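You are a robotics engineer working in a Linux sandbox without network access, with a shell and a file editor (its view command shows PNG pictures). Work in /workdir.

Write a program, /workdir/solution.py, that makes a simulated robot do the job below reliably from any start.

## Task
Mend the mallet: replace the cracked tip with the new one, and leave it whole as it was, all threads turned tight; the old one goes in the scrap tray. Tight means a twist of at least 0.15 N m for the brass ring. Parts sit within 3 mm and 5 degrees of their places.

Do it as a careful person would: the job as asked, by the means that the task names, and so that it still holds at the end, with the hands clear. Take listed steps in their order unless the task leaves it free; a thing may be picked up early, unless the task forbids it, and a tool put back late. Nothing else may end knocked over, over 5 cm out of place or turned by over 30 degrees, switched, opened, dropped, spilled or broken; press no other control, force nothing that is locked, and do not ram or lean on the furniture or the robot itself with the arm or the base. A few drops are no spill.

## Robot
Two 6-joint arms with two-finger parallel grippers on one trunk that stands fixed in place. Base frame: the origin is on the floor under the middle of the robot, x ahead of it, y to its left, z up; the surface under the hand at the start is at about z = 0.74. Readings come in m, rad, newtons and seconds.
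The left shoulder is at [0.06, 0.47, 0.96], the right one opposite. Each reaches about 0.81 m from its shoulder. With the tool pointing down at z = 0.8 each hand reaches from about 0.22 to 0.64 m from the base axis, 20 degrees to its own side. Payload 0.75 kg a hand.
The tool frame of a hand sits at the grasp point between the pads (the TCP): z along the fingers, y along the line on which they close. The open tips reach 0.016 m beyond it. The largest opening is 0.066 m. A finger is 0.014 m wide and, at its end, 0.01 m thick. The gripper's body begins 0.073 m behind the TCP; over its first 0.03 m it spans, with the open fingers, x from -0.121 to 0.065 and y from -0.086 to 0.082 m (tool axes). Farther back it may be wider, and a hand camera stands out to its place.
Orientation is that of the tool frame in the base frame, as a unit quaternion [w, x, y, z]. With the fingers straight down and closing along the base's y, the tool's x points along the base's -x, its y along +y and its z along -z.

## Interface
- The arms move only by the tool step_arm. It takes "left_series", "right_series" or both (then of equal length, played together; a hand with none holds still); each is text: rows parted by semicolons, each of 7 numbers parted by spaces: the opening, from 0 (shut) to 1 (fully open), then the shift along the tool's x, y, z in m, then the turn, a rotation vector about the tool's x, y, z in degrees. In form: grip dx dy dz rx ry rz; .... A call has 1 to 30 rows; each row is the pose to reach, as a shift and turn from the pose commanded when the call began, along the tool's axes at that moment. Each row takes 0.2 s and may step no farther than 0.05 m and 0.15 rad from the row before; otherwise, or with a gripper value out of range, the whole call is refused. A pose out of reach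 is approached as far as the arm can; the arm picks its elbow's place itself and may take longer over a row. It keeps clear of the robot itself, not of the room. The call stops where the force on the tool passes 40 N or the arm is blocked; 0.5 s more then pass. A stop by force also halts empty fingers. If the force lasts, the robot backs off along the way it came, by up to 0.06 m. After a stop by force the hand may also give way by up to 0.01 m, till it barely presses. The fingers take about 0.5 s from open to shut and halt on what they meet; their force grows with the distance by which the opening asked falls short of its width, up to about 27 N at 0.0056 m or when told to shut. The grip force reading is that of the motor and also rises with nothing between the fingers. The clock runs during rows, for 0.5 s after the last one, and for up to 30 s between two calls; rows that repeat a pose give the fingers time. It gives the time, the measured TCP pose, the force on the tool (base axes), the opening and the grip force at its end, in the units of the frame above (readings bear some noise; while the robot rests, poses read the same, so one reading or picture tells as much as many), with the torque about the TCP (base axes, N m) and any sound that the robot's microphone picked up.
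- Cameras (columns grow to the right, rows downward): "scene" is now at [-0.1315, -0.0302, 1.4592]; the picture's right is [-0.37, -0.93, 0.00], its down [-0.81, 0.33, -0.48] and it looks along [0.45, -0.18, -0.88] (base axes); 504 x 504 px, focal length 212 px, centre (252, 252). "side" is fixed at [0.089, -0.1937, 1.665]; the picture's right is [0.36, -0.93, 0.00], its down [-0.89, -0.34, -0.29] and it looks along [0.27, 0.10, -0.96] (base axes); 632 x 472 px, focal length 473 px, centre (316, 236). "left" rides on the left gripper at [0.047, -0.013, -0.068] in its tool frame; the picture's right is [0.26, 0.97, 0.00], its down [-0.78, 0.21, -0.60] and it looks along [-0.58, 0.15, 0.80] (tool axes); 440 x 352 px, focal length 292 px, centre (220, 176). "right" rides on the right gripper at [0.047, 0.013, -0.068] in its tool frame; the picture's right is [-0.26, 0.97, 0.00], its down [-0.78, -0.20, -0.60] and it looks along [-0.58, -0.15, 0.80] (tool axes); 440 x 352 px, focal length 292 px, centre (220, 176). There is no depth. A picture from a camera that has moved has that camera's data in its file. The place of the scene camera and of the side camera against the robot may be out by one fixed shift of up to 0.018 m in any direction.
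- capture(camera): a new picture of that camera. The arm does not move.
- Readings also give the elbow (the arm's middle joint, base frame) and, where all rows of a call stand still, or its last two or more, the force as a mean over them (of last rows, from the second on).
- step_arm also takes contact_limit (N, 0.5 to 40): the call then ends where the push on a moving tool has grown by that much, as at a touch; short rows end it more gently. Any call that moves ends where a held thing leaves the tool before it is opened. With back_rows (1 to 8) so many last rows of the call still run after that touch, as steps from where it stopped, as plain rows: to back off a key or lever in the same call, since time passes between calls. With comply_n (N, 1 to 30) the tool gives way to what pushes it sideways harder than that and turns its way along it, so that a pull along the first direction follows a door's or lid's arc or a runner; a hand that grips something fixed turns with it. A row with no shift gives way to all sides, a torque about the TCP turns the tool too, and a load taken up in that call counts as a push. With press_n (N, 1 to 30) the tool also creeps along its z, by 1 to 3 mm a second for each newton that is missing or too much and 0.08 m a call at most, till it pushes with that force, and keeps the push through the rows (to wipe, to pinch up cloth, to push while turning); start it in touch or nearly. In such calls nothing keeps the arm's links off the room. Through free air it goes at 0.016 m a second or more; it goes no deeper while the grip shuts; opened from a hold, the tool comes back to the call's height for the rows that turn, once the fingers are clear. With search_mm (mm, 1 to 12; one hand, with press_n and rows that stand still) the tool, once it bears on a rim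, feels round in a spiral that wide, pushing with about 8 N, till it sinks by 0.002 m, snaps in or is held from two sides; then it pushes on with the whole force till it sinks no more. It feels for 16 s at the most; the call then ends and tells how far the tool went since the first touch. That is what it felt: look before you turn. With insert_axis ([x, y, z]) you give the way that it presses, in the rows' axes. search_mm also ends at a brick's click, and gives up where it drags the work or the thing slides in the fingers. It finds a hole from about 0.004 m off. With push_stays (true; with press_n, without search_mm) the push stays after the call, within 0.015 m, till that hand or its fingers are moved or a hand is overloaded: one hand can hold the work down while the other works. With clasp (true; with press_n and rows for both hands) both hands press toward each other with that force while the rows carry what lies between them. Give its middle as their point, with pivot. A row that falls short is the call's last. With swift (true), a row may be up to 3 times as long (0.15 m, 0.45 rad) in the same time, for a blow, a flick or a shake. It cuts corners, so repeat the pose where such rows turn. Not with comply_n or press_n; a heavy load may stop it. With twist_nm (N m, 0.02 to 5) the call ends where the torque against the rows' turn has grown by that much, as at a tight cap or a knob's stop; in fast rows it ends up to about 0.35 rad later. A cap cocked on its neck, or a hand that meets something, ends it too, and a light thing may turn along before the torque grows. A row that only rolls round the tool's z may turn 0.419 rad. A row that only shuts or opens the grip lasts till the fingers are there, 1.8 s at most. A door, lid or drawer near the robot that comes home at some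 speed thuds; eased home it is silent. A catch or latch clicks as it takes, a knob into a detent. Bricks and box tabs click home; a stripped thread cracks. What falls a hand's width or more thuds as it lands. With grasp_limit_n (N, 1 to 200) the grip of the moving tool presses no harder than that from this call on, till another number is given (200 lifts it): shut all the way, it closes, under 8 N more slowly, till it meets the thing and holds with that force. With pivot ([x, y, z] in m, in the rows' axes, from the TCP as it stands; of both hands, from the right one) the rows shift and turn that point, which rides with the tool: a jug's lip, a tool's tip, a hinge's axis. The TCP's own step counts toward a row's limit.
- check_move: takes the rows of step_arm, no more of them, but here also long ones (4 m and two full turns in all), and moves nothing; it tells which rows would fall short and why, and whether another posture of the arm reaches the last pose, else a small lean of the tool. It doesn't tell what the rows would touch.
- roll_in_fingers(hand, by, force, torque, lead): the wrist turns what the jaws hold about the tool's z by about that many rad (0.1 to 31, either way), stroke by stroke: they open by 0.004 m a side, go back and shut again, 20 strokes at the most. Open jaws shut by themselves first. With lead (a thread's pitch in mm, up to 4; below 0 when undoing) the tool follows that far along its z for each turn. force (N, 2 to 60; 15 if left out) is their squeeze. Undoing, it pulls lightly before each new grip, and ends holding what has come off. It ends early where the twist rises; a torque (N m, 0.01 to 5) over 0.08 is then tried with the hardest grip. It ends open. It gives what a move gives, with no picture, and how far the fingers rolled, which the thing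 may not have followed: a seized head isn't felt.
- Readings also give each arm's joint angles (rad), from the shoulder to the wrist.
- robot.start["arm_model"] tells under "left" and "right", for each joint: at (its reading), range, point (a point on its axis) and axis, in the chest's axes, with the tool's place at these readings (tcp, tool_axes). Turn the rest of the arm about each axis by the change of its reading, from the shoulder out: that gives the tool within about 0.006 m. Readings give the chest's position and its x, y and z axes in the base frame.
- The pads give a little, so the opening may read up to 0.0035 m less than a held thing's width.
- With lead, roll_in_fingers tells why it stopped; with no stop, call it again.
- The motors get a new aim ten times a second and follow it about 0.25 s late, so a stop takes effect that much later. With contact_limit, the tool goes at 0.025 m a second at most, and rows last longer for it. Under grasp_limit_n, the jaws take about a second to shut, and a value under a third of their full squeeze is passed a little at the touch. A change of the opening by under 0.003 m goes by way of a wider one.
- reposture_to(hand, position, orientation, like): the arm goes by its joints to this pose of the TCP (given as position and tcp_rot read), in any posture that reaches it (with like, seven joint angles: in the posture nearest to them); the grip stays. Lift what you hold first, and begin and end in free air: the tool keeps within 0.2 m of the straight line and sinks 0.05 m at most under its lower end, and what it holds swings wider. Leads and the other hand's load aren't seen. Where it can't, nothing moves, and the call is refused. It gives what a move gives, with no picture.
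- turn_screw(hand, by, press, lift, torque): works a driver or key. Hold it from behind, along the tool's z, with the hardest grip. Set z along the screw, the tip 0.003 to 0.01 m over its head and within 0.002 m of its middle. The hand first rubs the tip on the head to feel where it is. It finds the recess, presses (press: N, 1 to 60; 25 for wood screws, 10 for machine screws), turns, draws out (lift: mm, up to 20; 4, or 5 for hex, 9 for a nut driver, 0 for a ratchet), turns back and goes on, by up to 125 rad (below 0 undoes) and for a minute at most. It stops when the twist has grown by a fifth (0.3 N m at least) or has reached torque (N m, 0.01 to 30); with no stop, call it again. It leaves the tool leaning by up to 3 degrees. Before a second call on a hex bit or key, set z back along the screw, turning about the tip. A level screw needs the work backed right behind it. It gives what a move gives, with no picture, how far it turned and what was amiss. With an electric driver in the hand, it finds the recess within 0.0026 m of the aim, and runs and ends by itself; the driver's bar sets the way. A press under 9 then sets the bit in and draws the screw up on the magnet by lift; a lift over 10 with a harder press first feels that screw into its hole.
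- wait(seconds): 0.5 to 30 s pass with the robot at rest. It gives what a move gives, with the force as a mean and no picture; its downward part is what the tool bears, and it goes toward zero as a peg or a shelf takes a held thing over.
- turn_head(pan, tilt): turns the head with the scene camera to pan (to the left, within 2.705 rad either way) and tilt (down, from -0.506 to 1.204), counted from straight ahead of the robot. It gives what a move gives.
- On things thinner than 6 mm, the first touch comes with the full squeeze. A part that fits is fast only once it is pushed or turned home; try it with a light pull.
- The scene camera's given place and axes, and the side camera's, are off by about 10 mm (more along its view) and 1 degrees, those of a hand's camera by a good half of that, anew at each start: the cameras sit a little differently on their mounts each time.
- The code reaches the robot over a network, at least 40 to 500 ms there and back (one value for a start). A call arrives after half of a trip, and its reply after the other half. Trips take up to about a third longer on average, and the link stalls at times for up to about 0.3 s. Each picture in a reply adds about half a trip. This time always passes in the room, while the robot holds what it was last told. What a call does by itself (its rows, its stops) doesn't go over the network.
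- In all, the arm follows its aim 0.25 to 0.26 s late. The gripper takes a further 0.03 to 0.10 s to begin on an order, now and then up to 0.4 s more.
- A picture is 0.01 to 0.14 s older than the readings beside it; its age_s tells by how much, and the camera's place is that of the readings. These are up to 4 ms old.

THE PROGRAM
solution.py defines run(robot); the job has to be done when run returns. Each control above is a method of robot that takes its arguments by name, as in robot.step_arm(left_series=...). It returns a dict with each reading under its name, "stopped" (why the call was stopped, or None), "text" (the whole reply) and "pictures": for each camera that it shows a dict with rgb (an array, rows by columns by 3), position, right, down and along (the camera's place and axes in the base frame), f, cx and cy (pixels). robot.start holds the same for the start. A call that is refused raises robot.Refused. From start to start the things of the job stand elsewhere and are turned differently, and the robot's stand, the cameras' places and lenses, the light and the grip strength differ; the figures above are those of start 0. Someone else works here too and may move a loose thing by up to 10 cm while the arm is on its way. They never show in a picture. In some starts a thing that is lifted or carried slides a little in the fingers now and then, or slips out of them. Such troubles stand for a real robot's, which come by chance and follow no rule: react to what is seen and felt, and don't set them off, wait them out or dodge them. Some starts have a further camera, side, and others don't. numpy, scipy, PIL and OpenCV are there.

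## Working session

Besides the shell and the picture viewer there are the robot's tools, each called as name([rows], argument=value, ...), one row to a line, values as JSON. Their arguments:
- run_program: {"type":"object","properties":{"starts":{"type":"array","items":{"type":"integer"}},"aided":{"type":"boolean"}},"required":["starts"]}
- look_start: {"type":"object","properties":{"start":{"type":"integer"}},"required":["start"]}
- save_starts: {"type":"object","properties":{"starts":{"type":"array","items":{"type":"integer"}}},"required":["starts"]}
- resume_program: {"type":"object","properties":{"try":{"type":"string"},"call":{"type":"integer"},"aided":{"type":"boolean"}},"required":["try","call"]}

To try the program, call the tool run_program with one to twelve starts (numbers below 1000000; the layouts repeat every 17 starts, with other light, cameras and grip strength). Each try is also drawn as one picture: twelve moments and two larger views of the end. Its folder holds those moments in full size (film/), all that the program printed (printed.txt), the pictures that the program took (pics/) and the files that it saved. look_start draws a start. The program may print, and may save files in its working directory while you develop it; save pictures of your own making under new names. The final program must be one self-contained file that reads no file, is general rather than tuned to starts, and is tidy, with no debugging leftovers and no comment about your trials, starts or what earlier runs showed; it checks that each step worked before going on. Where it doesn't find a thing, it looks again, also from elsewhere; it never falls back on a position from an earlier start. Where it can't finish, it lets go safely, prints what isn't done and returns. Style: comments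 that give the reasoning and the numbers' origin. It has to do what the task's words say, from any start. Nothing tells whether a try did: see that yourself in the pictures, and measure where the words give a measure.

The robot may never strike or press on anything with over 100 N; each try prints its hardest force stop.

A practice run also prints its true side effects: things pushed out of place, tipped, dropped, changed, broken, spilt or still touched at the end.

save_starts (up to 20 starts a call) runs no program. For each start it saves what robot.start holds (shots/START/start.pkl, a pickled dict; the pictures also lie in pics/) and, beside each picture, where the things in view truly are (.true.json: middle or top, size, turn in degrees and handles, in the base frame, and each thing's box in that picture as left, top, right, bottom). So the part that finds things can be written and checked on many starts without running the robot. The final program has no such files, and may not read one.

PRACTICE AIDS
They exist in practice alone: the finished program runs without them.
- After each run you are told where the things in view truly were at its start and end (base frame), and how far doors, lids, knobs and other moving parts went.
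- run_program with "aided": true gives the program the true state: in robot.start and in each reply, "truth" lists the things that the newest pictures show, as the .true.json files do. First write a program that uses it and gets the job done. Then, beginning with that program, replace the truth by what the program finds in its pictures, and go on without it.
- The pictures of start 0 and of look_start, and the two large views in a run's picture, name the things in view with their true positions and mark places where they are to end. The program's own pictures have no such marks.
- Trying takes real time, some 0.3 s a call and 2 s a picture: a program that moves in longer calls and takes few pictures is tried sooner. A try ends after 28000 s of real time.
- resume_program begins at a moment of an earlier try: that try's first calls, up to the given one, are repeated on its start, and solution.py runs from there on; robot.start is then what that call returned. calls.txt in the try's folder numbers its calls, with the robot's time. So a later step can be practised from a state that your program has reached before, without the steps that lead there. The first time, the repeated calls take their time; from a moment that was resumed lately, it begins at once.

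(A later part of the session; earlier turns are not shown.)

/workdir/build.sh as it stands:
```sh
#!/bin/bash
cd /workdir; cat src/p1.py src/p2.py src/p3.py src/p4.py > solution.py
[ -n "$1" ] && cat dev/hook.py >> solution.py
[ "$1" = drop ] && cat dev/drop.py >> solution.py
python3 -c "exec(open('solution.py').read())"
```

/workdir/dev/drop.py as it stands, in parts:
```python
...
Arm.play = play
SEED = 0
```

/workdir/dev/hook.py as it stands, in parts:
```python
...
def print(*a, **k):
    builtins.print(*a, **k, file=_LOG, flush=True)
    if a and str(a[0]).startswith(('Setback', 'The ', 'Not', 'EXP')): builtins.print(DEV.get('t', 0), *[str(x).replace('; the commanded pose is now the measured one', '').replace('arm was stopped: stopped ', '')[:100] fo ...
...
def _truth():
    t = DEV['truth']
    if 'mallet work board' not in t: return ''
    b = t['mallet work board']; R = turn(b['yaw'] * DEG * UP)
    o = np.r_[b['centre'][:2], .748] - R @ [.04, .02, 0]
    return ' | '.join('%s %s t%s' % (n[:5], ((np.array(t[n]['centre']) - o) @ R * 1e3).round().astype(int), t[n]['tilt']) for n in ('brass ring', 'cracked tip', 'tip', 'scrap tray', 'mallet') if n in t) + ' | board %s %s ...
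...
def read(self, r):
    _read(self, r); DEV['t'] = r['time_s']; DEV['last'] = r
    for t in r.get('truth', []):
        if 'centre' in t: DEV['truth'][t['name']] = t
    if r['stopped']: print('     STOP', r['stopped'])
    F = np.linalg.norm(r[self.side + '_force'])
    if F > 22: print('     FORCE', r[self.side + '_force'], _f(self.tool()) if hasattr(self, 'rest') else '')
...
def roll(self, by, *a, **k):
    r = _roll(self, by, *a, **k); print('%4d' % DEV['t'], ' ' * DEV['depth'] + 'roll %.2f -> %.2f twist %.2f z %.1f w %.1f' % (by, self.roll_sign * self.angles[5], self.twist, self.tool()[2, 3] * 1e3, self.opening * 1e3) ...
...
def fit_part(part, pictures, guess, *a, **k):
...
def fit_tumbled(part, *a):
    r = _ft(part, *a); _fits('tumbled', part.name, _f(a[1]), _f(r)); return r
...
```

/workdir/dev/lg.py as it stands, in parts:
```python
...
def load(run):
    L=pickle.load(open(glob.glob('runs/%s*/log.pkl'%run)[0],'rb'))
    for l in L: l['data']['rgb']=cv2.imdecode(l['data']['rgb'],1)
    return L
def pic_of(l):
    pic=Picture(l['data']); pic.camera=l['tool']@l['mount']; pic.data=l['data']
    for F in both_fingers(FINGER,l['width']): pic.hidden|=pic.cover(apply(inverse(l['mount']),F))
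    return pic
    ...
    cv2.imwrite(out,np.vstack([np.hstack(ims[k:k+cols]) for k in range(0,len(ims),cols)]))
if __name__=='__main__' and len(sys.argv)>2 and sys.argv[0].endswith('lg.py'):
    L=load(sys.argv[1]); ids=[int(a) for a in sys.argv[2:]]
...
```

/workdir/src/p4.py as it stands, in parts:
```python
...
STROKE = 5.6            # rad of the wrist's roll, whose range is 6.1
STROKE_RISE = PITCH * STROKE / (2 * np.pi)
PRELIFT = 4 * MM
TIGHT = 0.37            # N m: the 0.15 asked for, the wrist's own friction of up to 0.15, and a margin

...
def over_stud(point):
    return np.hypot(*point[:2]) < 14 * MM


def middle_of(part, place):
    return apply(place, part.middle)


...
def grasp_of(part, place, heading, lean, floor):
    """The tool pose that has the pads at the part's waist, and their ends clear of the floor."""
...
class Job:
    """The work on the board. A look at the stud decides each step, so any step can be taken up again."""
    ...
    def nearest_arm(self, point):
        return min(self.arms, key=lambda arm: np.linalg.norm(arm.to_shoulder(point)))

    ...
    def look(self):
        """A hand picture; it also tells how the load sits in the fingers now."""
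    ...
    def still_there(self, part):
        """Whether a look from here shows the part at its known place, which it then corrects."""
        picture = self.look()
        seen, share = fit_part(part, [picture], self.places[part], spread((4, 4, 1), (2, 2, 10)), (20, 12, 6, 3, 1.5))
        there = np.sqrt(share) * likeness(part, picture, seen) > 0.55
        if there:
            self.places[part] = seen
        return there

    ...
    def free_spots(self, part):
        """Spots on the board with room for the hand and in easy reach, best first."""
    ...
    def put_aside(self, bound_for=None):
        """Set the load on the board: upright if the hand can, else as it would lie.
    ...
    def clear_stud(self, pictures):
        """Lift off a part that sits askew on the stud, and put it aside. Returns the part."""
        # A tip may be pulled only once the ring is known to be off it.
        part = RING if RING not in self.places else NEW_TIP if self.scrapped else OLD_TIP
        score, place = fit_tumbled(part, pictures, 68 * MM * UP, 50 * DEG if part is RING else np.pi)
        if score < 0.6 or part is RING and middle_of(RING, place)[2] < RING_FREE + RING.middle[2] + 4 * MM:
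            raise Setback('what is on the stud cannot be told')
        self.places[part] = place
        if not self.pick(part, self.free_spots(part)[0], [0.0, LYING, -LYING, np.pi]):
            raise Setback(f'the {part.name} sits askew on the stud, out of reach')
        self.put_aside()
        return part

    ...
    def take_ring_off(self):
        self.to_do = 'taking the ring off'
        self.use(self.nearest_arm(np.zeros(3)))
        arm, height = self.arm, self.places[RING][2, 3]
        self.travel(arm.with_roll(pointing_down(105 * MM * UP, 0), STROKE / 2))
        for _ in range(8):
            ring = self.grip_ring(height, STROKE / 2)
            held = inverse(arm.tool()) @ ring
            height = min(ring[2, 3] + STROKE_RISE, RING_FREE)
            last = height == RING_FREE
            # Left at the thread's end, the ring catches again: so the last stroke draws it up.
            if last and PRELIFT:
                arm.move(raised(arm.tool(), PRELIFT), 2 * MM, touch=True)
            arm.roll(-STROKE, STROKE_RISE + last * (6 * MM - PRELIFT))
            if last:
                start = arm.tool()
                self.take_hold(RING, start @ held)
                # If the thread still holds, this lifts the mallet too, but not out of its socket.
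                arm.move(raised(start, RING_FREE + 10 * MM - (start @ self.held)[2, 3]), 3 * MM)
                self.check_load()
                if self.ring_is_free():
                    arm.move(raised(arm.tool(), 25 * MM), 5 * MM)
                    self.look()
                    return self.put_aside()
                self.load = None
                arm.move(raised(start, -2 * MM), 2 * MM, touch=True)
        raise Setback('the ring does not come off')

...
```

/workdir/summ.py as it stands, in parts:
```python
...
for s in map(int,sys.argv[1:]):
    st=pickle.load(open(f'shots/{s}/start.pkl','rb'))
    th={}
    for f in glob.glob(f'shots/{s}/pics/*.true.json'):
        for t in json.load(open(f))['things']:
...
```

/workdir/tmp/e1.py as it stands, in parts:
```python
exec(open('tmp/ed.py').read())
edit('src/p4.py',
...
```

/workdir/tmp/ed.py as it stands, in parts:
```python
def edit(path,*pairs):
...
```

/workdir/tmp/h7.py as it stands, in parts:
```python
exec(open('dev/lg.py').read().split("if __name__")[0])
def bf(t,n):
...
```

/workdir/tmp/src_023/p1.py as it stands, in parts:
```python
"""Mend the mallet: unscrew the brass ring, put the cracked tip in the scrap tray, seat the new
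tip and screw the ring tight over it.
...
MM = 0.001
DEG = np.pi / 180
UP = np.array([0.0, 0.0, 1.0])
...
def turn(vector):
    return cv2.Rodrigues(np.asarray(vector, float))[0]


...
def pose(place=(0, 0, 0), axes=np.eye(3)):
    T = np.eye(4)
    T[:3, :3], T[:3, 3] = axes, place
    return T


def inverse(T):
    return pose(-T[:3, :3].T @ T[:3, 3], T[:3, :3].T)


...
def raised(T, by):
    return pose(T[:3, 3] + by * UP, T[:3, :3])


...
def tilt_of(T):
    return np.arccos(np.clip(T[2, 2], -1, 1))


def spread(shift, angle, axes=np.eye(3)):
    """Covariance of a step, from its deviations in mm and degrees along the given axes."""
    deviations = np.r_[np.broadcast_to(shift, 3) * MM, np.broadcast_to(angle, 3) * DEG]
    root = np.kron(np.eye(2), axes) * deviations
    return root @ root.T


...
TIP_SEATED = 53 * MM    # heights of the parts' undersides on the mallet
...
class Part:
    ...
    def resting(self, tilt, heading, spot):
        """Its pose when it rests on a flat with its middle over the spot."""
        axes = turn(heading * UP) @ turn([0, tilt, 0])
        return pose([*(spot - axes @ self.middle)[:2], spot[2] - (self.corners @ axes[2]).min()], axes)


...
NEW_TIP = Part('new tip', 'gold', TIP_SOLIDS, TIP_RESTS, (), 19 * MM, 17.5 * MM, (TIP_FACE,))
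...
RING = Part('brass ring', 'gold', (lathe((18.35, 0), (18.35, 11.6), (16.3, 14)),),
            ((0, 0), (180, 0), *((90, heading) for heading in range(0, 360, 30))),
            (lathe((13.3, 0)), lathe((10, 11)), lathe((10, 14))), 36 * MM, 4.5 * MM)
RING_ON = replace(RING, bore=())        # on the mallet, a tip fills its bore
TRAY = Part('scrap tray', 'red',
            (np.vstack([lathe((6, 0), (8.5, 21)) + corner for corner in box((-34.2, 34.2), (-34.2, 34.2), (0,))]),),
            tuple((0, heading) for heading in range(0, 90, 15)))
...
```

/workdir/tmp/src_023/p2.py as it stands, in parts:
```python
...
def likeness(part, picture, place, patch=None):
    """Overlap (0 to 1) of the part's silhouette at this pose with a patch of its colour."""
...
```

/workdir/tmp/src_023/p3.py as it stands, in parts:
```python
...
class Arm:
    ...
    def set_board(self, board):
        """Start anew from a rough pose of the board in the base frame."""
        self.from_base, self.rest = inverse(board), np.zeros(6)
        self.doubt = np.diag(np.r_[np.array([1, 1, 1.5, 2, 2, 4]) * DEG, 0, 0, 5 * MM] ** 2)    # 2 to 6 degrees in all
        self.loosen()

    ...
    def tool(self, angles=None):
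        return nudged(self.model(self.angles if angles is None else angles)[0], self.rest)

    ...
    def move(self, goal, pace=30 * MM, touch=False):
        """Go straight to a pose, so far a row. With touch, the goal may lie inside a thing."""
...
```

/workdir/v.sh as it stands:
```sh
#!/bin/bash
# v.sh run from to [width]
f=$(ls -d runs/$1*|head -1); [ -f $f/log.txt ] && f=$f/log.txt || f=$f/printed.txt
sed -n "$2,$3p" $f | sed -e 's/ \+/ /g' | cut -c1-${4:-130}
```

View /workdir/tmp/m.png

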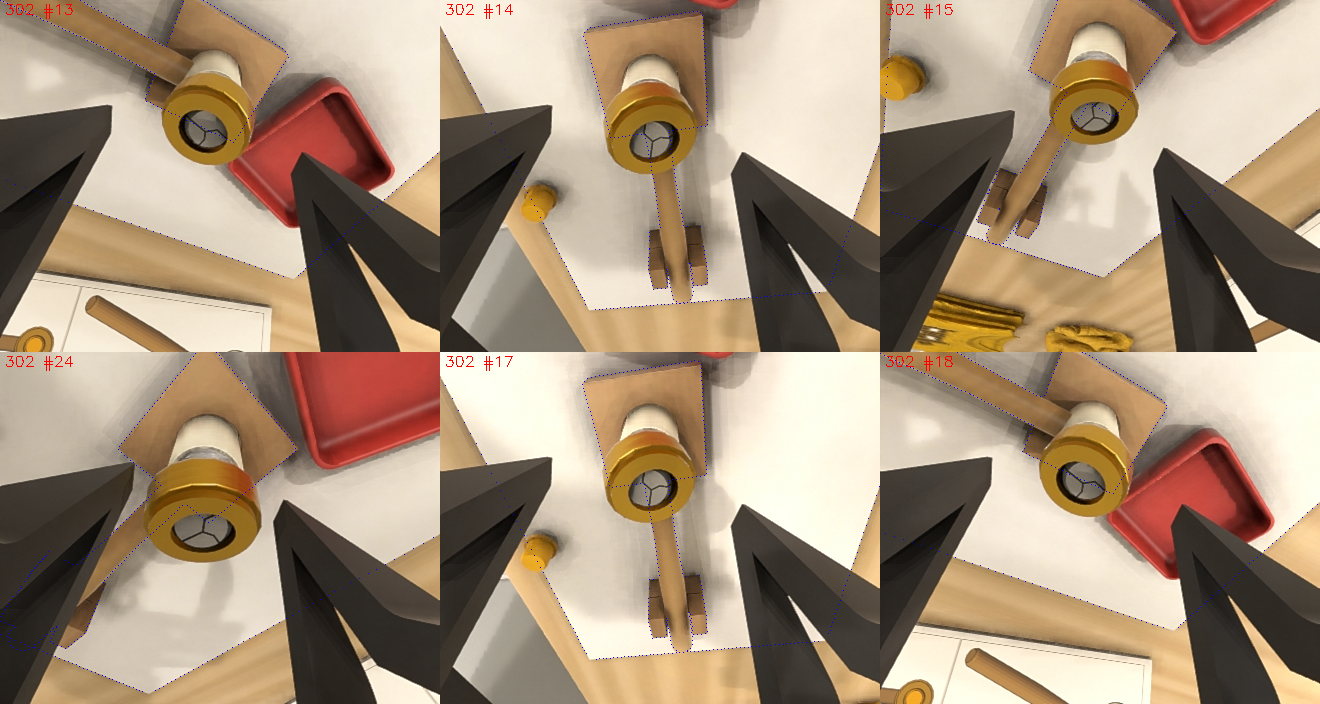

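```bash
cd /workdir; grep -B3 "tumbled brass ring (0 0 68)" runs/*/log.txt | grep -v "fits" | grep look | awk '{print $1,$2,$3}' | sed 's/runs.//; s/.log.txt-//' | tr '\n' ';' | cut -c1-1500; echo; cat > tmp/t1.py <<'EOF'
exec(open('dev/lg.py').read().split("if __name__")[0])
import re
PER=replace(RING,bore=RING.bore[-1:])
for f in sorted(glob.glob('runs/02[1-4]*/log.txt')):
    lines=open(f).read().split('\n'); L=None; n=0
    for i,l in enumerate(lines):
        if 'tumbled brass ring (0 0 68)' in l and n<3:
            n+=1
            ids=[int(m.group(1)) for k in lines[i-3:i] for m in [re.search(r'look#(\d+)',k)] if m][-2:]
            nxt=[int(m.group(1)) for k in lines[i:i+8] for m in [re.search(r'look#(\d+)',k)] if m][:2]
            L=L or load(f.split('/')[1]); P=[pic_of(L[k]) for k in ids]
            print(f,ids,lines[i-1].split('##')[1][:32])
            for name,sh in (('ring',RING),('on',RING_ON),('per',PER)):
                s,pl=fit_tumbled(sh,P,68*MM*UP,50*DEG); o=[]
                for k in nxt:
                    p=pic_of(L[k]); q,share=fit_part(sh,[p],pl,spread((4,4,1),(2,2,10)),(20,12,6,3,1.5)); o.append(np.sqrt(share)*likeness(sh,p,q))
                print('   ',name,'%.2f'%s,middle_of(RING,pl)*1e3,'%.0f'%(tilt_of(pl)/DEG),np.array(o))
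EOF
python3 tmp/t1.py
```

```text
024_start101 282 look#22;024_start101 287 look#23;024_start12 372 look#32;024_start12 378 look#33;024_start302 185 look#13;024_start302 190 look#14;024_start302 204 look#17;024_start302 209 look#18;024_start302 223 look#21;024_start302 228 look#22;024_start302 246 look#26;024_start302 251 look#27;024_start302 270 look#31;024_start302 275 look#32;024_start302 299 look#36;024_start302 304 look#37;024_start302 317 look#40;024_start302 322 look#41;024_start302 332 look#43;024_start302 337 look#44;024_start5 181 look#13;024_start5 186 look#14;

runs/024_start101/log.txt [22, 23]  brass [ 2  3 70] t22 | crack [ 
    ring 0.81 [ 1.91  1.58 70.69] 22 [0.82 0.79]
    on 0.64 [ 0.90  0.39 69.68] 24 [0.61 0.51]
    per 0.82 [ 1.87  1.56 70.69] 22 [0.86 0.84]
runs/024_start12/log.txt [32, 33]  brass [ 0  3 71] t23 | crack [ 
    ring 0.81 [ 0.70  2.53 70.31] 23 [0.85 0.83]
    on 0.62 [ 1.00  0.99 69.15] 25 [0.65 0.61]
    per 0.84 [ 0.71  2.50 70.34] 23 [0.81 0.83]
runs/024_start302/log.txt [13, 14]  brass [ 1  1 70] t16 | crack [ 
    ring 0.62 [ 0.84  0.29 70.58] 19 [0.54 0.55]
    on 0.64 [ 0.43 -0.36 70.03] 30 [0.52 0.52]
    per 0.88 [ 1.24  0.88 71.08] 15 [0.88 0.85]
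runs/024_start302/log.txt [17, 18]  brass [ 1  1 70] t16 | crack [ 
    ring 0.60 [ 0.94  0.32 70.23] 19 [0.50 0.59]
    on 0.65 [ 0.52 -0.31 70.06] 29 [0.56 0.59]
    per 0.87 [ 1.34  0.83 71.06] 15 [0.88 0.90]
runs/024_start302/log.txt [21, 22]  brass [ 1  1 70] t16 | crack [ 
    ring 0.61 [ 1.31  0.24 70.34] 17 [0.58 0.43]
    on 0.65 [ 1.06 -0.15 69.25] 30 [0.70 0.53]
    per 0.87 [ 1.30  0.87 70.95] 15 [0.86 0.89]
runs/024_start5/log.txt [13, 14]  brass [ 3  1 70] t24 | crack [ 
    ring 0.78 [ 2.40  1.50 71.03] 24 [0.78 0.79]
    on 0.61 [ 0.60  0.44 69.11] 28 [0.59 0.56]
    per 0.80 [ 2.35  1.51 71.02] 25 [0.81 0.84]
```

```bash
cd /workdir; cat > tmp/e2.py <<'EOF'
exec(open('tmp/ed.py').read())
edit('src/p1.py',
("RING_ON = replace(RING, bore=())        # on the mallet, a tip fills its bore\n",
 "RING_ON = replace(RING, bore=())        # on the thread, a tip fills its bore\n"
 "RING_PERCHED = replace(RING, bore=RING.bore[-1:])       # caught on a tip's top, it shows its upper rim alone\n"))
edit('src/p4.py',
("PRELIFT = 4 * MM\n", ""),
(("            # Left at the thread's end, the ring catches again", "                start = arm.tool()"),
"""            # Turned on at the thread's end, the ring catches again and jumps out of the fingers.
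            # So the last stroke is made under a light pull, which draws it clear at once.
            if last:
                arm.move(raised(arm.tool(), 4 * MM), 2 * MM, touch=True)
            arm.roll(-STROKE, STROKE_RISE + last * 2 * MM)
            if last:
"""),
("""        picture = self.look()
        seen, share = fit_part(part, [picture], self.places[part], spread((4, 4, 1), (2, 2, 10)), (20, 12, 6, 3, 1.5))
        there = np.sqrt(share) * likeness(part, picture, seen) > 0.55
""", """        picture, place = self.look(), self.places[part]
        shape = shape_at(part, place[:3, 3])
        seen, share = fit_part(shape, [picture], place, spread((4, 4, 1), (2, 2, 10)), (20, 12, 6, 3, 1.5))
        there = np.sqrt(share) * likeness(shape, picture, seen) > 0.55
"""),
("""def middle_of(part, place):""", """def shape_at(part, point):
    return RING_PERCHED if part is RING and over_stud(point) else part


def middle_of(part, place):"""),
("""        score, place = fit_tumbled(part, pictures, 68 * MM * UP, 50 * DEG if part is RING else np.pi)
""", """        middle = (TIP_SEATED + 15 * MM) * UP
        score, place = fit_tumbled(shape_at(part, middle), pictures, middle, 50 * DEG if part is RING else np.pi)
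"""),
)
EOF
python3 tmp/e2.py; ./build.sh dev
cat > tmp/t2.py <<'EOF'
# offline check of the re-lay search on all layouts
exec(open('dev/lg.py').read().split("if __name__")[0])
import glob,json
class Fake: Refused=RuntimeError
for s in range(17):
    r=Fake(); r.start=pickle.load(open(f'shots/{s}/start.pkl','rb'))
    th={t['name']:t for f in glob.glob(f'shots/{s}/pics/*.true.json') for t in json.load(open(f))['things'] if 'centre' in t}
    b=th['mallet work board']; R=turn(b['yaw']*DEG*UP); board=pose(np.r_[b['centre'][:2],.748]-R@[.04,.02,0],R)
    j=Job(r); j.board=board
    for a in j.arms: a.set_board(board)
    j.arm=j.nearest_arm(np.zeros(3))
    t=th['scrap tray']; j.places[TRAY]=inverse(board)@pose([*t['centre'][:2],.748],turn(t['yaw']*DEG*UP))
    j.places[RING]=pose(j.free_spots(RING)[0])
    out=[]
    for part,tilt,lean in ((NEW_TIP,100,0),(NEW_TIP,-100,0),(NEW_TIP,180,45),(RING,90,0),(RING,180,45)):
        place=part.resting(abs(tilt)*DEG,0 if tilt>0 else np.pi,np.zeros(3)+[.2,.1,0])
        j.load=part; j.held=inverse(grasp_of(part,place,0,lean*DEG,0))@place
        keep=j.places.pop(part,None)
        res=[]; j.put_down=lambda spot,tilts,tool: res.append((spot*1e3).astype(int)[:2].tolist()+[int(tilt_of(tool@j.held)/DEG)])
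        t0=time.time()
        try: j.put_aside(bound_for=TIP_SEATED*UP)
        except Setback as e: res.append('FAIL')
        out.append('%s %.1fs'%(res[0],time.time()-t0))
        if keep is not None: j.places[part]=keep
    print(s,j.arm.side,*out,sep=' | ')
EOF
python3 tmp/t2.py
```

```text
Still running in the background as job /tmp/bash_jobs.1000/33696a366321 (pid 5130).
```

```bash
cat /tmp/bash_jobs.1000/33696a366321/stdout /tmp/bash_jobs.1000/33696a366321/stderr; cat /tmp/bash_jobs.1000/33696a366321/rc; ps aux | grep t2.py | head -3; cd /workdir; grep -n "RING_PERCHED\|PRELIFT" src/*.py; nproc
```

```text
0 | right | [80, 70, 100] 1.1s | [80, 70, 100] 0.3s | [160, 90, 100] 3.3s | [0, 90, 90] 0.7s | FAIL 25.0s
1 | right | [80, 70, 100] 0.8s | [80, 70, 100] 0.3s | [180, 70, 100] 3.7s | [-100, -10, 90] 1.2s | FAIL 13.8s
2 | right | [80, -70, 100] 0.5s | [80, -70, 100] 0.4s | [120, 90, 100] 2.4s | [-100, -10, 90] 1.2s | FAIL 10.5s
3 | left | [80, -70, 100] 0.4s | [80, -70, 100] 1.0s | [-120, 90, 100] 1.1s | [-100, -10, 90] 0.8s | FAIL 32.0s
4 | right | [140, 90, 100] 0.7s | [140, 90, 100] 0.5s | [180, -70, 100] 1.6s | [80, -70, 90] 0.8s | FAIL 30.2s
5 | left | [-80, 70, 100] 1.1s | [-80, 70, 100] 0.3s | [-40, -70, 100] 2.3s | [-100, -10, 90] 0.7s | FAIL 55.8s
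6 | left | [80, 70, 100] 1.8s | [80, 70, 100] 0.6s | [160, 90, 100] 3.9s | [0, 90, 90] 0.7s | FAIL 43.3s
7 | left | [60, -70, 100] 2.8s | [60, -70, 100] 0.8s | [0, -70, 100] 3.1s | [-80, -50, 90] 0.5s | FAIL 43.3s
8 | right | [140, 90, 100] 0.7s | [140, 90, 100] 0.5s | [180, -70, 100] 1.6s | [80, -70, 90] 0.9s | FAIL 22.1s
9 | left | [60, -70, 100] 1.8s | [60, -70, 100] 0.5s | FAIL 16.4s | [-80, 90, 90] 0.8s | FAIL 8.7s
10 | left | [-60, -70, 100] 0.7s | [-60, -70, 100] 0.4s | [-40, -70, 100] 0.9s | [-100, -10, 90] 0.5s | FAIL 42.1s
11 | right | [140, 90, 100] 1.0s | [140, 90, 100] 0.9s | [180, -70, 100] 2.2s | [80, -70, 90] 1.2s | FAIL 44.0s
12 | right | [80, 70, 100] 1.1s | [80, 70, 100] 0.4s | [100, 90, 100] 3.3s | [0, 90, 90] 1.2s | FAIL 26.6s
13 | left | [60, -70, 100] 3.6s | [60, -70, 100] 1.0s | [-60, -70, 100] 1.8s | [-120, -70, 90] 0.9s | FAIL 30.6s
14 | right | [80, -70, 100] 1.5s | [80, -70, 100] 0.5s | [180, -70, 100] 2.5s | [80, 70, 90] 0.8s | FAIL 29.4s
15 | left | [60, -70, 100] 2.7s | [60, -70, 100] 0.7s | [-120, -30, 100] 1.7s | [-80, -70, 90] 0.9s | FAIL 34.9s
16 | left | [60, -70, 100] 2.1s | [60, -70, 100] 0.5s | [-60, -70, 100] 0.7s | [-100, -30, 90] 0.7s | FAIL 49.3s
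0
agent     5164  0.0  0.0   4320  2660 ?        S    13:17   0:00 grep t2.py
src/p1.py:149:RING_PERCHED = replace(RING, bore=RING.bore[-1:])       # caught on a tip's top, it shows its upper rim alone
src/p4.py:22:    return RING_PERCHED if part is RING and over_stud(point) else part
2
```

```bash
cd /workdir; sed -i 's/for s in range(17)/for s in (0,5,9,13)/; s/((NEW_TIP,100,0),(NEW_TIP,-100,0),(NEW_TIP,180,45),(RING,90,0),(RING,180,45))/((NEW_TIP,180,-24),(RING,180,-32))/' tmp/t2.py; timeout 300 python3 tmp/t2.py; sed -i 's/^SEED = 0/SEED = 0/' dev/drop.py; ./build.sh drop
```

```text
0 | right | FAIL 43.0s | [0, 90, 89] 0.5s
5 | left | FAIL 37.4s | [-100, -10, 90] 0.7s
9 | left | FAIL 17.5s | [60, -70, 90] 1.4s
13 | left | FAIL 12.9s | [-120, -70, 90] 0.6s
```

```bash
cd /workdir; sed -i 's/^SEED = 0/SEED = 0/' dev/drop.py; ./build.sh drop; tail -2 solution.py
```

```text
Arm.play = play
SEED = 0
```

run_program(starts=[304,300,306,307,308,309,310,311], aided=true)

```text
start 304: the program ran to its end; ended at 994 s after 457 calls; force stops 0; side effects: none; picture: runs/025_start304/film.png
truly, at the start (base frame, m): tip middle [0.272, -0.032, 0.751], turned -97.0 degrees; brass ring middle [0.41, 0.02, 0.805], turned -90.0 degrees; cracked tip middle [0.41, 0.02, 0.813], turned -90.0 degrees; scrap tray top [0.453, 0.104, 0.752], turned -19.0 degrees; mallet middle [0.41, -0.067, 0.777], turned -90.0 degrees; mallet work board middle [0.43, -0.02, 0.765], turned -90.0 degrees; scrap tray middle [0.453, 0.104, 0.759], turned -19.0 degrees; mallet leaflet middle [0.735, -0.029, 0.873], turned -93.0 degrees
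truly, at the end (base frame, m): tip middle [0.372, -0.146, 0.761], turned 47.0 degrees; brass ring middle [0.353, 0.084, 0.755], turned 17.0 degrees; cracked tip middle [0.458, 0.103, 0.764], turned -78.0 degrees; scrap tray top [0.453, 0.103, 0.752], turned -19.0 degrees; folded yellow t-shirt middle [0.42, -0.505, 0.771], turned -89.0 degrees; folded yellow t-shirt middle [0.43, -0.501, 0.75], turned -91.0 degrees; black two-by-four brick middle [0.42, 0.579, 0.746], turned -88.0 degrees; black two-by-four brick middle [0.324, 0.612, 0.746], turned -90.0 degrees; black two-by-four brick middle [0.374, 0.614, 0.746], turned 88.0 degrees; black two-by-four brick middle [0.426, 0.645, 0.746], turned 86.0 degrees; black two-by-six brick middle [0.324, 0.688, 0.746], turned 92.0 degrees; black two-by-six brick middle [0.374, 0.691, 0.746], turned -91.0 degrees
187.2 Setback: the left arm was stopped: dropped brass ring.
236.4 Setback: the left arm was stopped: dropped cracked tip.
425.4 Setback: the right arm was stopped: dropped new tip.
505.4 Setback: the new tip cannot be stood up.
560.6 Setback: the new tip cannot be stood up.
612.0 Setback: the new tip cannot be stood up.
663.8 Setback: the new tip cannot be stood up.
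718.4 Setback: the new tip cannot be stood up.
773.2 Setback: the new tip cannot be stood up.
827.4 Setback: the new tip cannot be stood up.
879.5 Setback: the new tip cannot be stood up.
930.6 Setback: the new tip cannot be stood up.
985.3 Setback: the new tip cannot be stood up.
994.0 Not done: seating the new tip, and what comes after it.

start 300: the program ran to its end; ended at 934 s after 481 calls; force stops 0; side effects: none; picture: runs/025_start300/film.png
truly, at the start (base frame, m): tip middle [0.359, -0.108, 0.76], turned 99.0 degrees; brass ring middle [0.46, -0.03, 0.805], turned -90.0 degrees; cracked tip middle [0.46, -0.03, 0.813], turned -90.0 degrees; scrap tray top [0.487, 0.065, 0.752], turned 135.0 degrees; scrap tray middle [0.487, 0.065, 0.759], turned 135.0 degrees; mallet middle [0.46, -0.117, 0.777], turned -90.0 degrees; mallet work board middle [0.48, -0.07, 0.765], turned -90.0 degrees
truly, at the end (base frame, m): tip middle [0.46, -0.031, 0.813], turned -124.0 degrees; brass ring middle [0.493, -0.071, 0.763], turned 95.0 degrees; cracked tip middle [0.492, 0.062, 0.764], turned -18.0 degrees; scrap tray top [0.486, 0.064, 0.752], turned 135.0 degrees; black two-by-four brick middle [0.374, 0.562, 0.746], turned -90.0 degrees; folded yellow t-shirt middle [0.47, -0.555, 0.771], turned -89.0 degrees; black two-by-four brick middle [0.424, 0.564, 0.746], turned 88.0 degrees; black two-by-four brick middle [0.47, 0.529, 0.746], turned -88.0 degrees; folded yellow t-shirt middle [0.48, -0.551, 0.75], turned -91.0 degrees; black two-by-six brick middle [0.374, 0.638, 0.746], turned 92.0 degrees; black two-by-four brick middle [0.476, 0.595, 0.746], turned 86.0 degrees; black two-by-six brick middle [0.424, 0.641, 0.746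], turned -91.0 degrees; yellow two-by-two brick middle [0.473, 0.653, 0.746], turned 95.0 degrees; mallet middle [0.46, -0.118, 0.777], turned -90.0 degrees
187.4 Setback: the right arm was stopped: dropped brass ring.
267.8 Setback: the left arm was stopped: dropped cracked tip.
343.5 Setback: the right arm was stopped: dropped new tip.
510.4 Setback: the brass ring cannot be stood up.
557.2 Setback: the brass ring cannot be stood up.
600.2 Setback: the brass ring cannot be stood up.
646.3 Setback: the brass ring cannot be stood up.
694.0 Setback: the brass ring cannot be stood up.
741.8 Setback: the brass ring cannot be stood up.
790.8 Setback: the brass ring cannot be stood up.
834.9 Setback: the brass ring cannot be stood up.
879.2 Setback: the brass ring cannot be stood up.
926.4 Setback: the brass ring cannot be stood up.
933.7 Not done: setting the ring on, and what comes after it.

start 306: the program ran to its end; ended at 628 s after 290 calls; force stops 0; side effects: none; picture: runs/025_start306/film.png
truly, at the start (base frame, m): tip middle [0.297, -0.254, 0.76], turned 160.0 degrees; brass ring middle [0.36, -0.08, 0.805], turned -90.0 degrees; cracked tip middle [0.36, -0.08, 0.813], turned -90.0 degrees; scrap tray top [0.34, 0.03, 0.752], turned -90.0 degrees; scrap tray middle [0.34, 0.03, 0.759], turned -90.0 degrees; mallet middle [0.36, -0.167, 0.777], turned -90.0 degrees; mallet work board middle [0.38, -0.12, 0.765], turned -90.0 degrees; folded yellow t-shirt middle [0.37, -0.605, 0.771], turned -89.0 degrees; folded yellow t-shirt middle [0.38, -0.601, 0.75], turned -91.0 degrees
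truly, at the end (base frame, m): tip middle [0.361, -0.079, 0.813], turned -154.0 degrees; brass ring middle [0.361, -0.08, 0.805], turned -59.0 degrees; cracked tip middle [0.348, 0.033, 0.764], turned -119.0 degrees; scrap tray top [0.341, 0.031, 0.752], turned -90.0 degrees; black two-by-four brick middle [0.37, 0.479, 0.746], turned -88.0 degrees; black two-by-four brick middle [0.324, 0.514, 0.746], turned 88.0 degrees; black two-by-four brick middle [0.274, 0.512, 0.746], turned -90.0 degrees; black two-by-four brick middle [0.376, 0.545, 0.746], turned 86.0 degrees; folded yellow t-shirt middle [0.37, -0.605, 0.771], turned -89.0 degrees; black two-by-six brick middle [0.324, 0.591, 0.746], turned -91.0 degrees; black two-by-six brick middle [0.274, 0.588, 0.746], turned 92.0 degrees; folded yellow t-shirt middle [0.38, -0.601, 0.75], turned -91.0 degrees; mallet middle [0.361, -0.166, 0.777], turned -90.0 degrees; mallet work board middle [0.381, -0.119, 0.765], turned -90.0 degrees
190.1 Setback: the right arm was stopped: dropped brass ring.
261.7 Setback: the right arm was stopped: dropped cracked tip.
325.0 Setback: the right arm was stopped: dropped new tip.
627.6 The mallet is mended; the ring bore a twist of 0.55 N m by the reading.

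start 307: the program ran to its end; ended at 1434 s after 655 calls; force stops 0; side effects: mallet ring on the floor; picture: runs/025_start307/film.png
truly, at the start (base frame, m): tip middle [0.301, -0.074, 0.76], turned -17.0 degrees; brass ring middle [0.36, -0.08, 0.805], turned -90.0 degrees; cracked tip middle [0.36, -0.08, 0.813], turned -90.0 degrees; scrap tray top [0.434, -0.06, 0.752], turned 89.0 degrees; scrap tray middle [0.434, -0.06, 0.759], turned 89.0 degrees; mallet middle [0.36, -0.167, 0.777], turned -90.0 degrees; mallet work board middle [0.38, -0.12, 0.765], turned -90.0 degrees
truly, at the end (base frame, m): tip middle [0.301, -0.074, 0.76], turned -17.0 degrees; brass ring middle [0.71, 0.126, 0.019], turned 15.0 degrees; cracked tip middle [0.361, -0.081, 0.813], turned -86.0 degrees; scrap tray top [0.435, -0.06, 0.752], turned 88.0 degrees; black two-by-four brick middle [0.37, 0.479, 0.746], turned -88.0 degrees; black two-by-four brick middle [0.324, 0.514, 0.746], turned 88.0 degrees; black two-by-four brick middle [0.274, 0.512, 0.746], turned -90.0 degrees; black two-by-four brick middle [0.376, 0.545, 0.746], turned 86.0 degrees; folded yellow t-shirt middle [0.37, -0.605, 0.771], turned -89.0 degrees; black two-by-six brick middle [0.324, 0.591, 0.746], turned -91.0 degrees; black two-by-six brick middle [0.274, 0.588, 0.746], turned 92.0 degrees; folded yellow t-shirt middle [0.38, -0.601, 0.75], turned -91.0 degrees; mallet middle [0.36, -0.167, 0.777], turned -90.0 degrees; mallet work board middle [0.38, -0.12, 0.765], turned -90.0 degrees
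185.2 Setback: the right arm was stopped: dropped brass ring.
279.5 Setback: the brass ring is not to be found.
380.0 Setback: the brass ring is not to be found.
494.7 Setback: the brass ring is not to be found.
601.0 Setback: the brass ring is not to be found.
695.1 Setback: the brass ring is not to be found.
792.1 Setback: the brass ring is not to be found.
908.5 Setback: the brass ring is not to be found.
1010.3 Setback: the brass ring is not to be found.
1108.5 Setback: the brass ring is not to be found.
1204.5 Setback: the brass ring is not to be found.
1316.2 Setback: the brass ring is not to be found.
1419.0 Setback: the brass ring is not to be found.
1433.6 Not done: taking the ring off, and what comes after it.

start 308: the program ran to its end; ended at 623 s after 284 calls; force stops 0; side effects: none; picture: runs/025_start308/film.png
truly, at the start (base frame, m): tip middle [0.271, -0.154, 0.76], turned 100.0 degrees; brass ring middle [0.36, -0.08, 0.805], turned -90.0 degrees; cracked tip middle [0.36, -0.08, 0.813], turned -90.0 degrees; scrap tray top [0.45, -0.058, 0.752], turned -126.0 degrees; mallet middle [0.36, -0.167, 0.777], turned -90.0 degrees; mallet leaflet middle [0.681, -0.222, 0.873], turned -93.0 degrees; mallet work board middle [0.38, -0.12, 0.765], turned -90.0 degrees; scrap tray middle [0.45, -0.058, 0.759], turned -126.0 degrees; folded yellow t-shirt middle [0.37, -0.605, 0.771], turned -89.0 degrees; folded yellow t-shirt middle [0.38, -0.601, 0.75], turned -91.0 degrees; crumpled yellow t-shirt middle [0.638, -0.587, 0.773]
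truly, at the end (base frame, m): tip middle [0.36, -0.083, 0.813], turned -23.0 degrees; brass ring middle [0.36, -0.082, 0.805], turned -168.0 degrees; cracked tip middle [0.455, -0.06, 0.764], turned -22.0 degrees; scrap tray top [0.449, -0.059, 0.752], turned -126.0 degrees; black two-by-four brick middle [0.37, 0.479, 0.746], turned -88.0 degrees; black two-by-four brick middle [0.324, 0.514, 0.746], turned 88.0 degrees; black two-by-four brick middle [0.274, 0.512, 0.746], turned -90.0 degrees; black two-by-four brick middle [0.376, 0.545, 0.746], turned 86.0 degrees; folded yellow t-shirt middle [0.37, -0.605, 0.771], turned -89.0 degrees; black two-by-six brick middle [0.324, 0.591, 0.746], turned -91.0 degrees; black two-by-six brick middle [0.274, 0.588, 0.746], turned 92.0 degrees; folded yellow t-shirt middle [0.38, -0.601, 0.75], turned -91.0 degrees; mallet middle [0.36, -0.169, 0.777], turned -90.0 degrees; mallet work board middle [0.38, -0.122, 0.765], turned -90.0 degrees
175.9 Setback: the right arm was stopped: dropped brass ring.
224.5 Setback: the brass ring sat askew on the stud.
264.8 Setback: the right arm was stopped: dropped cracked tip.
622.9 The mallet is mended; the ring bore a twist of 0.51 N m by the reading.

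start 309: the program ran to its end; ended at 1190 s after 670 calls; force stops 1, the hardest at 40 N; side effects: none; picture: runs/025_start309/film.png
truly, at the start (base frame, m): tip middle [0.276, -0.043, 0.76], turned 174.0 degrees; brass ring middle [0.36, 0.02, 0.805], turned -90.0 degrees; cracked tip middle [0.36, 0.02, 0.813], turned -90.0 degrees; scrap tray top [0.447, 0.038, 0.752], turned 177.0 degrees; scrap tray middle [0.447, 0.038, 0.759], turned 177.0 degrees; mallet middle [0.36, -0.067, 0.777], turned -90.0 degrees; mallet work board middle [0.38, -0.02, 0.765], turned -90.0 degrees; mallet leaflet middle [0.651, -0.12, 0.873], turned -98.0 degrees
truly, at the end (base frame, m): tip middle [0.367, 0.023, 0.813], turned -77.0 degrees; brass ring middle [0.367, 0.023, 0.805], turned -129.0 degrees; cracked tip middle [0.462, 0.043, 0.764], turned -170.0 degrees; scrap tray top [0.453, 0.043, 0.752], turned 178.0 degrees; folded yellow t-shirt middle [0.37, -0.505, 0.771], turned -89.0 degrees; folded yellow t-shirt middle [0.38, -0.501, 0.75], turned -91.0 degrees; black two-by-four brick middle [0.37, 0.579, 0.746], turned -88.0 degrees; black two-by-four brick middle [0.324, 0.614, 0.746], turned 88.0 degrees; black two-by-four brick middle [0.274, 0.612, 0.746], turned -90.0 degrees; black two-by-four brick middle [0.376, 0.645, 0.746], turned 86.0 degrees; black two-by-six brick middle [0.274, 0.688, 0.746], turned 92.0 degrees; black two-by-six brick middle [0.324, 0.691, 0.746], turned -91.0 degrees
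171.6 Setback: the left arm was stopped: dropped brass ring.
222.9 Setback: the brass ring sat askew on the stud.
327.2 Setback: the left arm was stopped: dropped new tip.
460.0 Setback: the new tip cannot be stood up.
577.3 Setback: the right hand stays 28 mm off its place.
688.2 Setback: the right hand stays 26 mm off its place.
773.5 Setback: the right in row 6 (right hand): the force on the tool passed its limit at 40 N (the readin
803.5 Setback: the left camera does not find its fingers or the board.
960.6 Setback: the left arm was stopped: dropped brass ring.
1190.2 The mallet is mended; the ring bore a twist of 0.53 N m by the reading.

start 310: the program ran to its end; ended at 769 s after 346 calls; force stops 0; side effects: none; picture: runs/025_start310/film.png
truly, at the start (base frame, m): tip middle [0.528, -0.083, 0.76], turned 28.0 degrees; brass ring middle [0.46, -0.03, 0.805], turned -90.0 degrees; cracked tip middle [0.46, -0.03, 0.813], turned -90.0 degrees; scrap tray top [0.419, 0.051, 0.752], turned 89.0 degrees; scrap tray middle [0.419, 0.051, 0.759], turned 89.0 degrees; mallet middle [0.46, -0.117, 0.777], turned -90.0 degrees; mallet work board middle [0.48, -0.07, 0.765], turned -90.0 degrees
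truly, at the end (base frame, m): tip middle [0.459, -0.031, 0.813], turned -163.0 degrees; brass ring middle [0.459, -0.031, 0.805], turned 65.0 degrees; cracked tip middle [0.424, 0.051, 0.764], turned -119.0 degrees; scrap tray top [0.417, 0.05, 0.752], turned 89.0 degrees; folded yellow t-shirt middle [0.47, -0.555, 0.771], turned -89.0 degrees; black two-by-four brick middle [0.374, 0.562, 0.746], turned -90.0 degrees; black two-by-four brick middle [0.424, 0.564, 0.746], turned 88.0 degrees; folded yellow t-shirt middle [0.48, -0.551, 0.75], turned -91.0 degrees; black two-by-four brick middle [0.47, 0.529, 0.746], turned -88.0 degrees; black two-by-six brick middle [0.374, 0.638, 0.746], turned 92.0 degrees; black two-by-four brick middle [0.476, 0.595, 0.746], turned 86.0 degrees; black two-by-six brick middle [0.424, 0.641, 0.746], turned -91.0 degrees; mallet middle [0.459, -0.118, 0.777], turned -90.0 degrees
195.8 Setback: the right arm was stopped: dropped brass ring.
262.4 Setback: the brass ring sat askew on the stud.
385.1 Setback: the right arm was stopped: dropped new tip.
442.3 Setback: the new tip is not where it was.
769.0 The mallet is mended; the ring bore a twist of 0.56 N m by the reading.

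start 311: the program ran to its end; ended at 900 s after 411 calls; force stops 0; side effects: none; picture: runs/025_start311/film.png
truly, at the start (base frame, m): tip middle [0.458, -0.025, 0.76], turned -27.0 degrees; brass ring middle [0.41, 0.02, 0.805], turned -90.0 degrees; cracked tip middle [0.41, 0.02, 0.813], turned -90.0 degrees; scrap tray top [0.322, -0.035, 0.752], turned 6.0 degrees; mallet middle [0.41, -0.067, 0.777], turned -90.0 degrees; scrap tray middle [0.322, -0.035, 0.759], turned 6.0 degrees; mallet work board middle [0.43, -0.02, 0.765], turned -90.0 degrees
truly, at the end (base frame, m): tip middle [0.41, 0.02, 0.813], turned 114.0 degrees; brass ring middle [0.41, 0.02, 0.805], turned 51.0 degrees; cracked tip middle [0.328, -0.036, 0.764], turned -56.0 degrees; scrap tray top [0.322, -0.035, 0.752], turned 6.0 degrees; folded yellow t-shirt middle [0.42, -0.505, 0.771], turned -89.0 degrees; folded yellow t-shirt middle [0.43, -0.501, 0.75], turned -91.0 degrees; black two-by-four brick middle [0.42, 0.579, 0.746], turned -88.0 degrees; black two-by-six brick middle [0.324, 0.688, 0.746], turned 92.0 degrees; black two-by-six brick middle [0.374, 0.691, 0.746], turned -91.0 degrees
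186.1 Setback: the left arm was stopped: dropped brass ring.
238.4 Setback: the left arm was stopped: dropped cracked tip.
329.8 Setback: the right arm was stopped: dropped new tip.
597.8 Setback: the left arm was stopped: dropped brass ring.
900.2 The mallet is mended; the ring bore a twist of 0.54 N m by the reading.
```

```bash
cd /workdir; n=$(grep -n "cannot be stood" runs/025_start304/log.txt | head -1 | cut -d: -f1); ./v.sh 025_start304 $((n-16)) $n 330; echo; n=$(grep -n "cannot be stood" runs/025_start300/log.txt | head -1 | cut -d: -f1); ./v.sh 025_start300 $((n-14)) $n 330; echo; grep -n "DROP" runs/025_start30[0479]/log.txt
```

```text
 493 pick new tip (-120 -70 0) [1.7453,-1.7453] -> False ## brass [-65 -57 7] t0 | crack [-84 48 16] t0 | tip [165 -38 13] t45 | scrap [-84 43 11] t0 | malle [86 0 29] t0 | board [0.43, -0.021] -90.0
 500 look#53 <113.6 -54.9 131.0 t167> 0.93 [-0.5 -0.5 -0.4] [-0.1 0.2 -0.0] 
 sight new tip 0.67<170.9 -36.8 -0.0 t0>
 505 look#54 <136.4 -72.1 141.9 t163> 0.85 [-0.2 0.7 0.0] [0.2 0.0 0.1] 
 sight new tip 0.77<175.9 -43.7 13.3 t100>
 505 confirm new tip <173.6 -36.3 4.5 t44> -> <173.7 -36.3 4.4 t44> 
 fits new t 0.79/0.94/0.97 new t 0.47/0.80/0.70 new t 0.63/0.78/0.95
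 505 find new tip -> <173.7 -36.3 4.4 t44> 
 505 plan new tip <173.7 -36.3 4.4 t44> (0 0 53) [0.0000] [left,right] -> [None,None] 
 505 pick new tip (0 0 53) [0.0000] -> False ## brass [-65 -57 7] t0 | crack [-84 48 16] t0 | tip [165 -38 13] t45 | scrap [-84 43 11] t0 | malle [86 0 29] t0 | board [0.43, -0.021] -90.0
 505 plan new tip <173.7 -36.3 4.4 t44> (60 -70 0) [1.7453,-1.7453] [left,right] -> [None,None] 
 505 pick new tip (60 -70 0) [1.7453,-1.7453] -> False ## brass [-65 -57 7] t0 | crack [-84 48 16] t0 | tip [165 -38 13] t45 | scrap [-84 43 11] t0 | malle [86 0 29] t0 | board [0.43, -0.021] -90.0
 505 plan new tip <173.7 -36.3 4.4 t44> (20 -70 0) [1.7453,-1.7453] [left,right] -> [None,None] 
 505 pick new tip (20 -70 0) [1.7453,-1.7453] -> False ## brass [-65 -57 7] t0 | crack [-84 48 16] t0 | tip [165 -38 13] t45 | scrap [-84 43 11] t0 | malle [86 0 29] t0 | board [0.43, -0.021] -90.0
 505 plan new tip <173.7 -36.3 4.4 t44> (-120 -70 0) [1.7453,-1.7453] [left,right] -> [None,None] 
 505 pick new tip (-120 -70 0) [1.7453,-1.7453] -> False ## brass [-65 -57 7] t0 | crack [-84 48 16] t0 | tip [165 -38 13] t45 | scrap [-84 43 11] t0 | malle [86 0 29] t0 | board [0.43, -0.021] -90.0
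 505 seat_new_tip -> EXC Setback('the new tip cannot be stood up') ## brass [-65 -57 7] t0 | crack [-84 48 16] t0 | tip [165 -38 13] t45 | scrap [-84 43 11] t0 | malle [86 0 29] t0 | board [0.43, -0.021] -90.0

 510 look#57 <38.2 15.6 143.2 t180> 0.93 [-0.2 -0.4 0.4] [-0.0 -0.0 0.1] 
 sight brass ring 0.60<39.1 35.0 14.0 t180>
 fits brass 0.70/0.93/0.95 brass 0.45/0.85/0.76 brass 0.50/0.86/0.76 tumbled brass ring (39 35 11) [0.7735,<37.0 32.3 7.5 t30>]
 510 confirm brass ring <36.5 32.4 8.7 t31> -> <36.9 32.4 8.0 t31> 
 fits
 510 find brass ring -> <36.9 32.4 8.0 t31> 
 510 plan brass ring <36.9 32.4 8.0 t31> (0 0 55) [0.0000] [left,right] -> [None,None] 
 510 pick brass ring (0 0 55) [0.0000] -> False ## brass [40 33 15] t31 | crack [-93 32 16] t0 | tip [ 0 0 65] t0 | scrap [-95 26 11] t0 | malle [87 0 29] t0 | board [0.48, -0.071] -90.0
 510 plan brass ring <36.9 32.4 8.0 t31> (80 -70 0) [1.5708,-1.5708] [left,right] -> [None,None] 
 510 pick brass ring (80 -70 0) [1.5708,-1.5708] -> False ## brass [40 33 15] t31 | crack [-93 32 16] t0 | tip [ 0 0 65] t0 | scrap [-95 26 11] t0 | malle [87 0 29] t0 | board [0.48, -0.071] -90.0
 510 plan brass ring <36.9 32.4 8.0 t31> (60 -70 0) [1.5708,-1.5708] [left,right] -> [None,None] 
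 510 pick brass ring (60 -70 0) [1.5708,-1.5708] -> False ## brass [40 33 15] t31 | crack [-93 32 16] t0 | tip [ 0 0 65] t0 | scrap [-95 26 11] t0 | malle [87 0 29] t0 | board [0.48, -0.071] -90.0
 510 plan brass ring <36.9 32.4 8.0 t31> (120 90 0) [1.5708,-1.5708] [left,right] -> [None,None] 
 510 pick brass ring (120 90 0) [1.5708,-1.5708] -> False ## brass [40 33 15] t31 | crack [-93 32 16] t0 | tip [ 0 0 65] t0 | scrap [-95 26 11] t0 | malle [87 0 29] t0 | board [0.48, -0.071] -90.0
 510 set_ring_on -> EXC Setback('the brass ring cannot be stood up') ## brass [40 33 15] t31 | crack [-93 32 16] t0 | tip [ 0 0 65] t0 | scrap [-95 26 11] t0 | malle [87 0 29] t0 | board [0.48, -0.071] -90.0

runs/025_start300/log.txt:47:DROP brass ring <42.1 35.7 89.8 t1>
runs/025_start300/log.txt:73:DROP cracked tip <-95.7 32.6 51.4 t0>
runs/025_start300/log.txt:105:DROP new tip <32.7 -43.4 90.2 t1>
runs/025_start304/log.txt:47:DROP brass ring <-65.6 -55.6 93.8 t1>
runs/025_start304/log.txt:70:DROP cracked tip <-0.1 -2.9 89.1 t1>
runs/025_start304/log.txt:152:DROP new tip <25.5 -67.9 102.4 t90>
runs/025_start307/log.txt:47:DROP brass ring <-22.2 2.5 94.5 t2>
runs/025_start309/log.txt:47:DROP brass ring <2.1 3.6 90.6 t3>
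runs/025_start309/log.txt:120:DROP new tip <26.6 -39.1 92.1 t1>
runs/025_start309/log.txt:388:DROP brass ring <-35.8 -6.3 87.8 t0>
```

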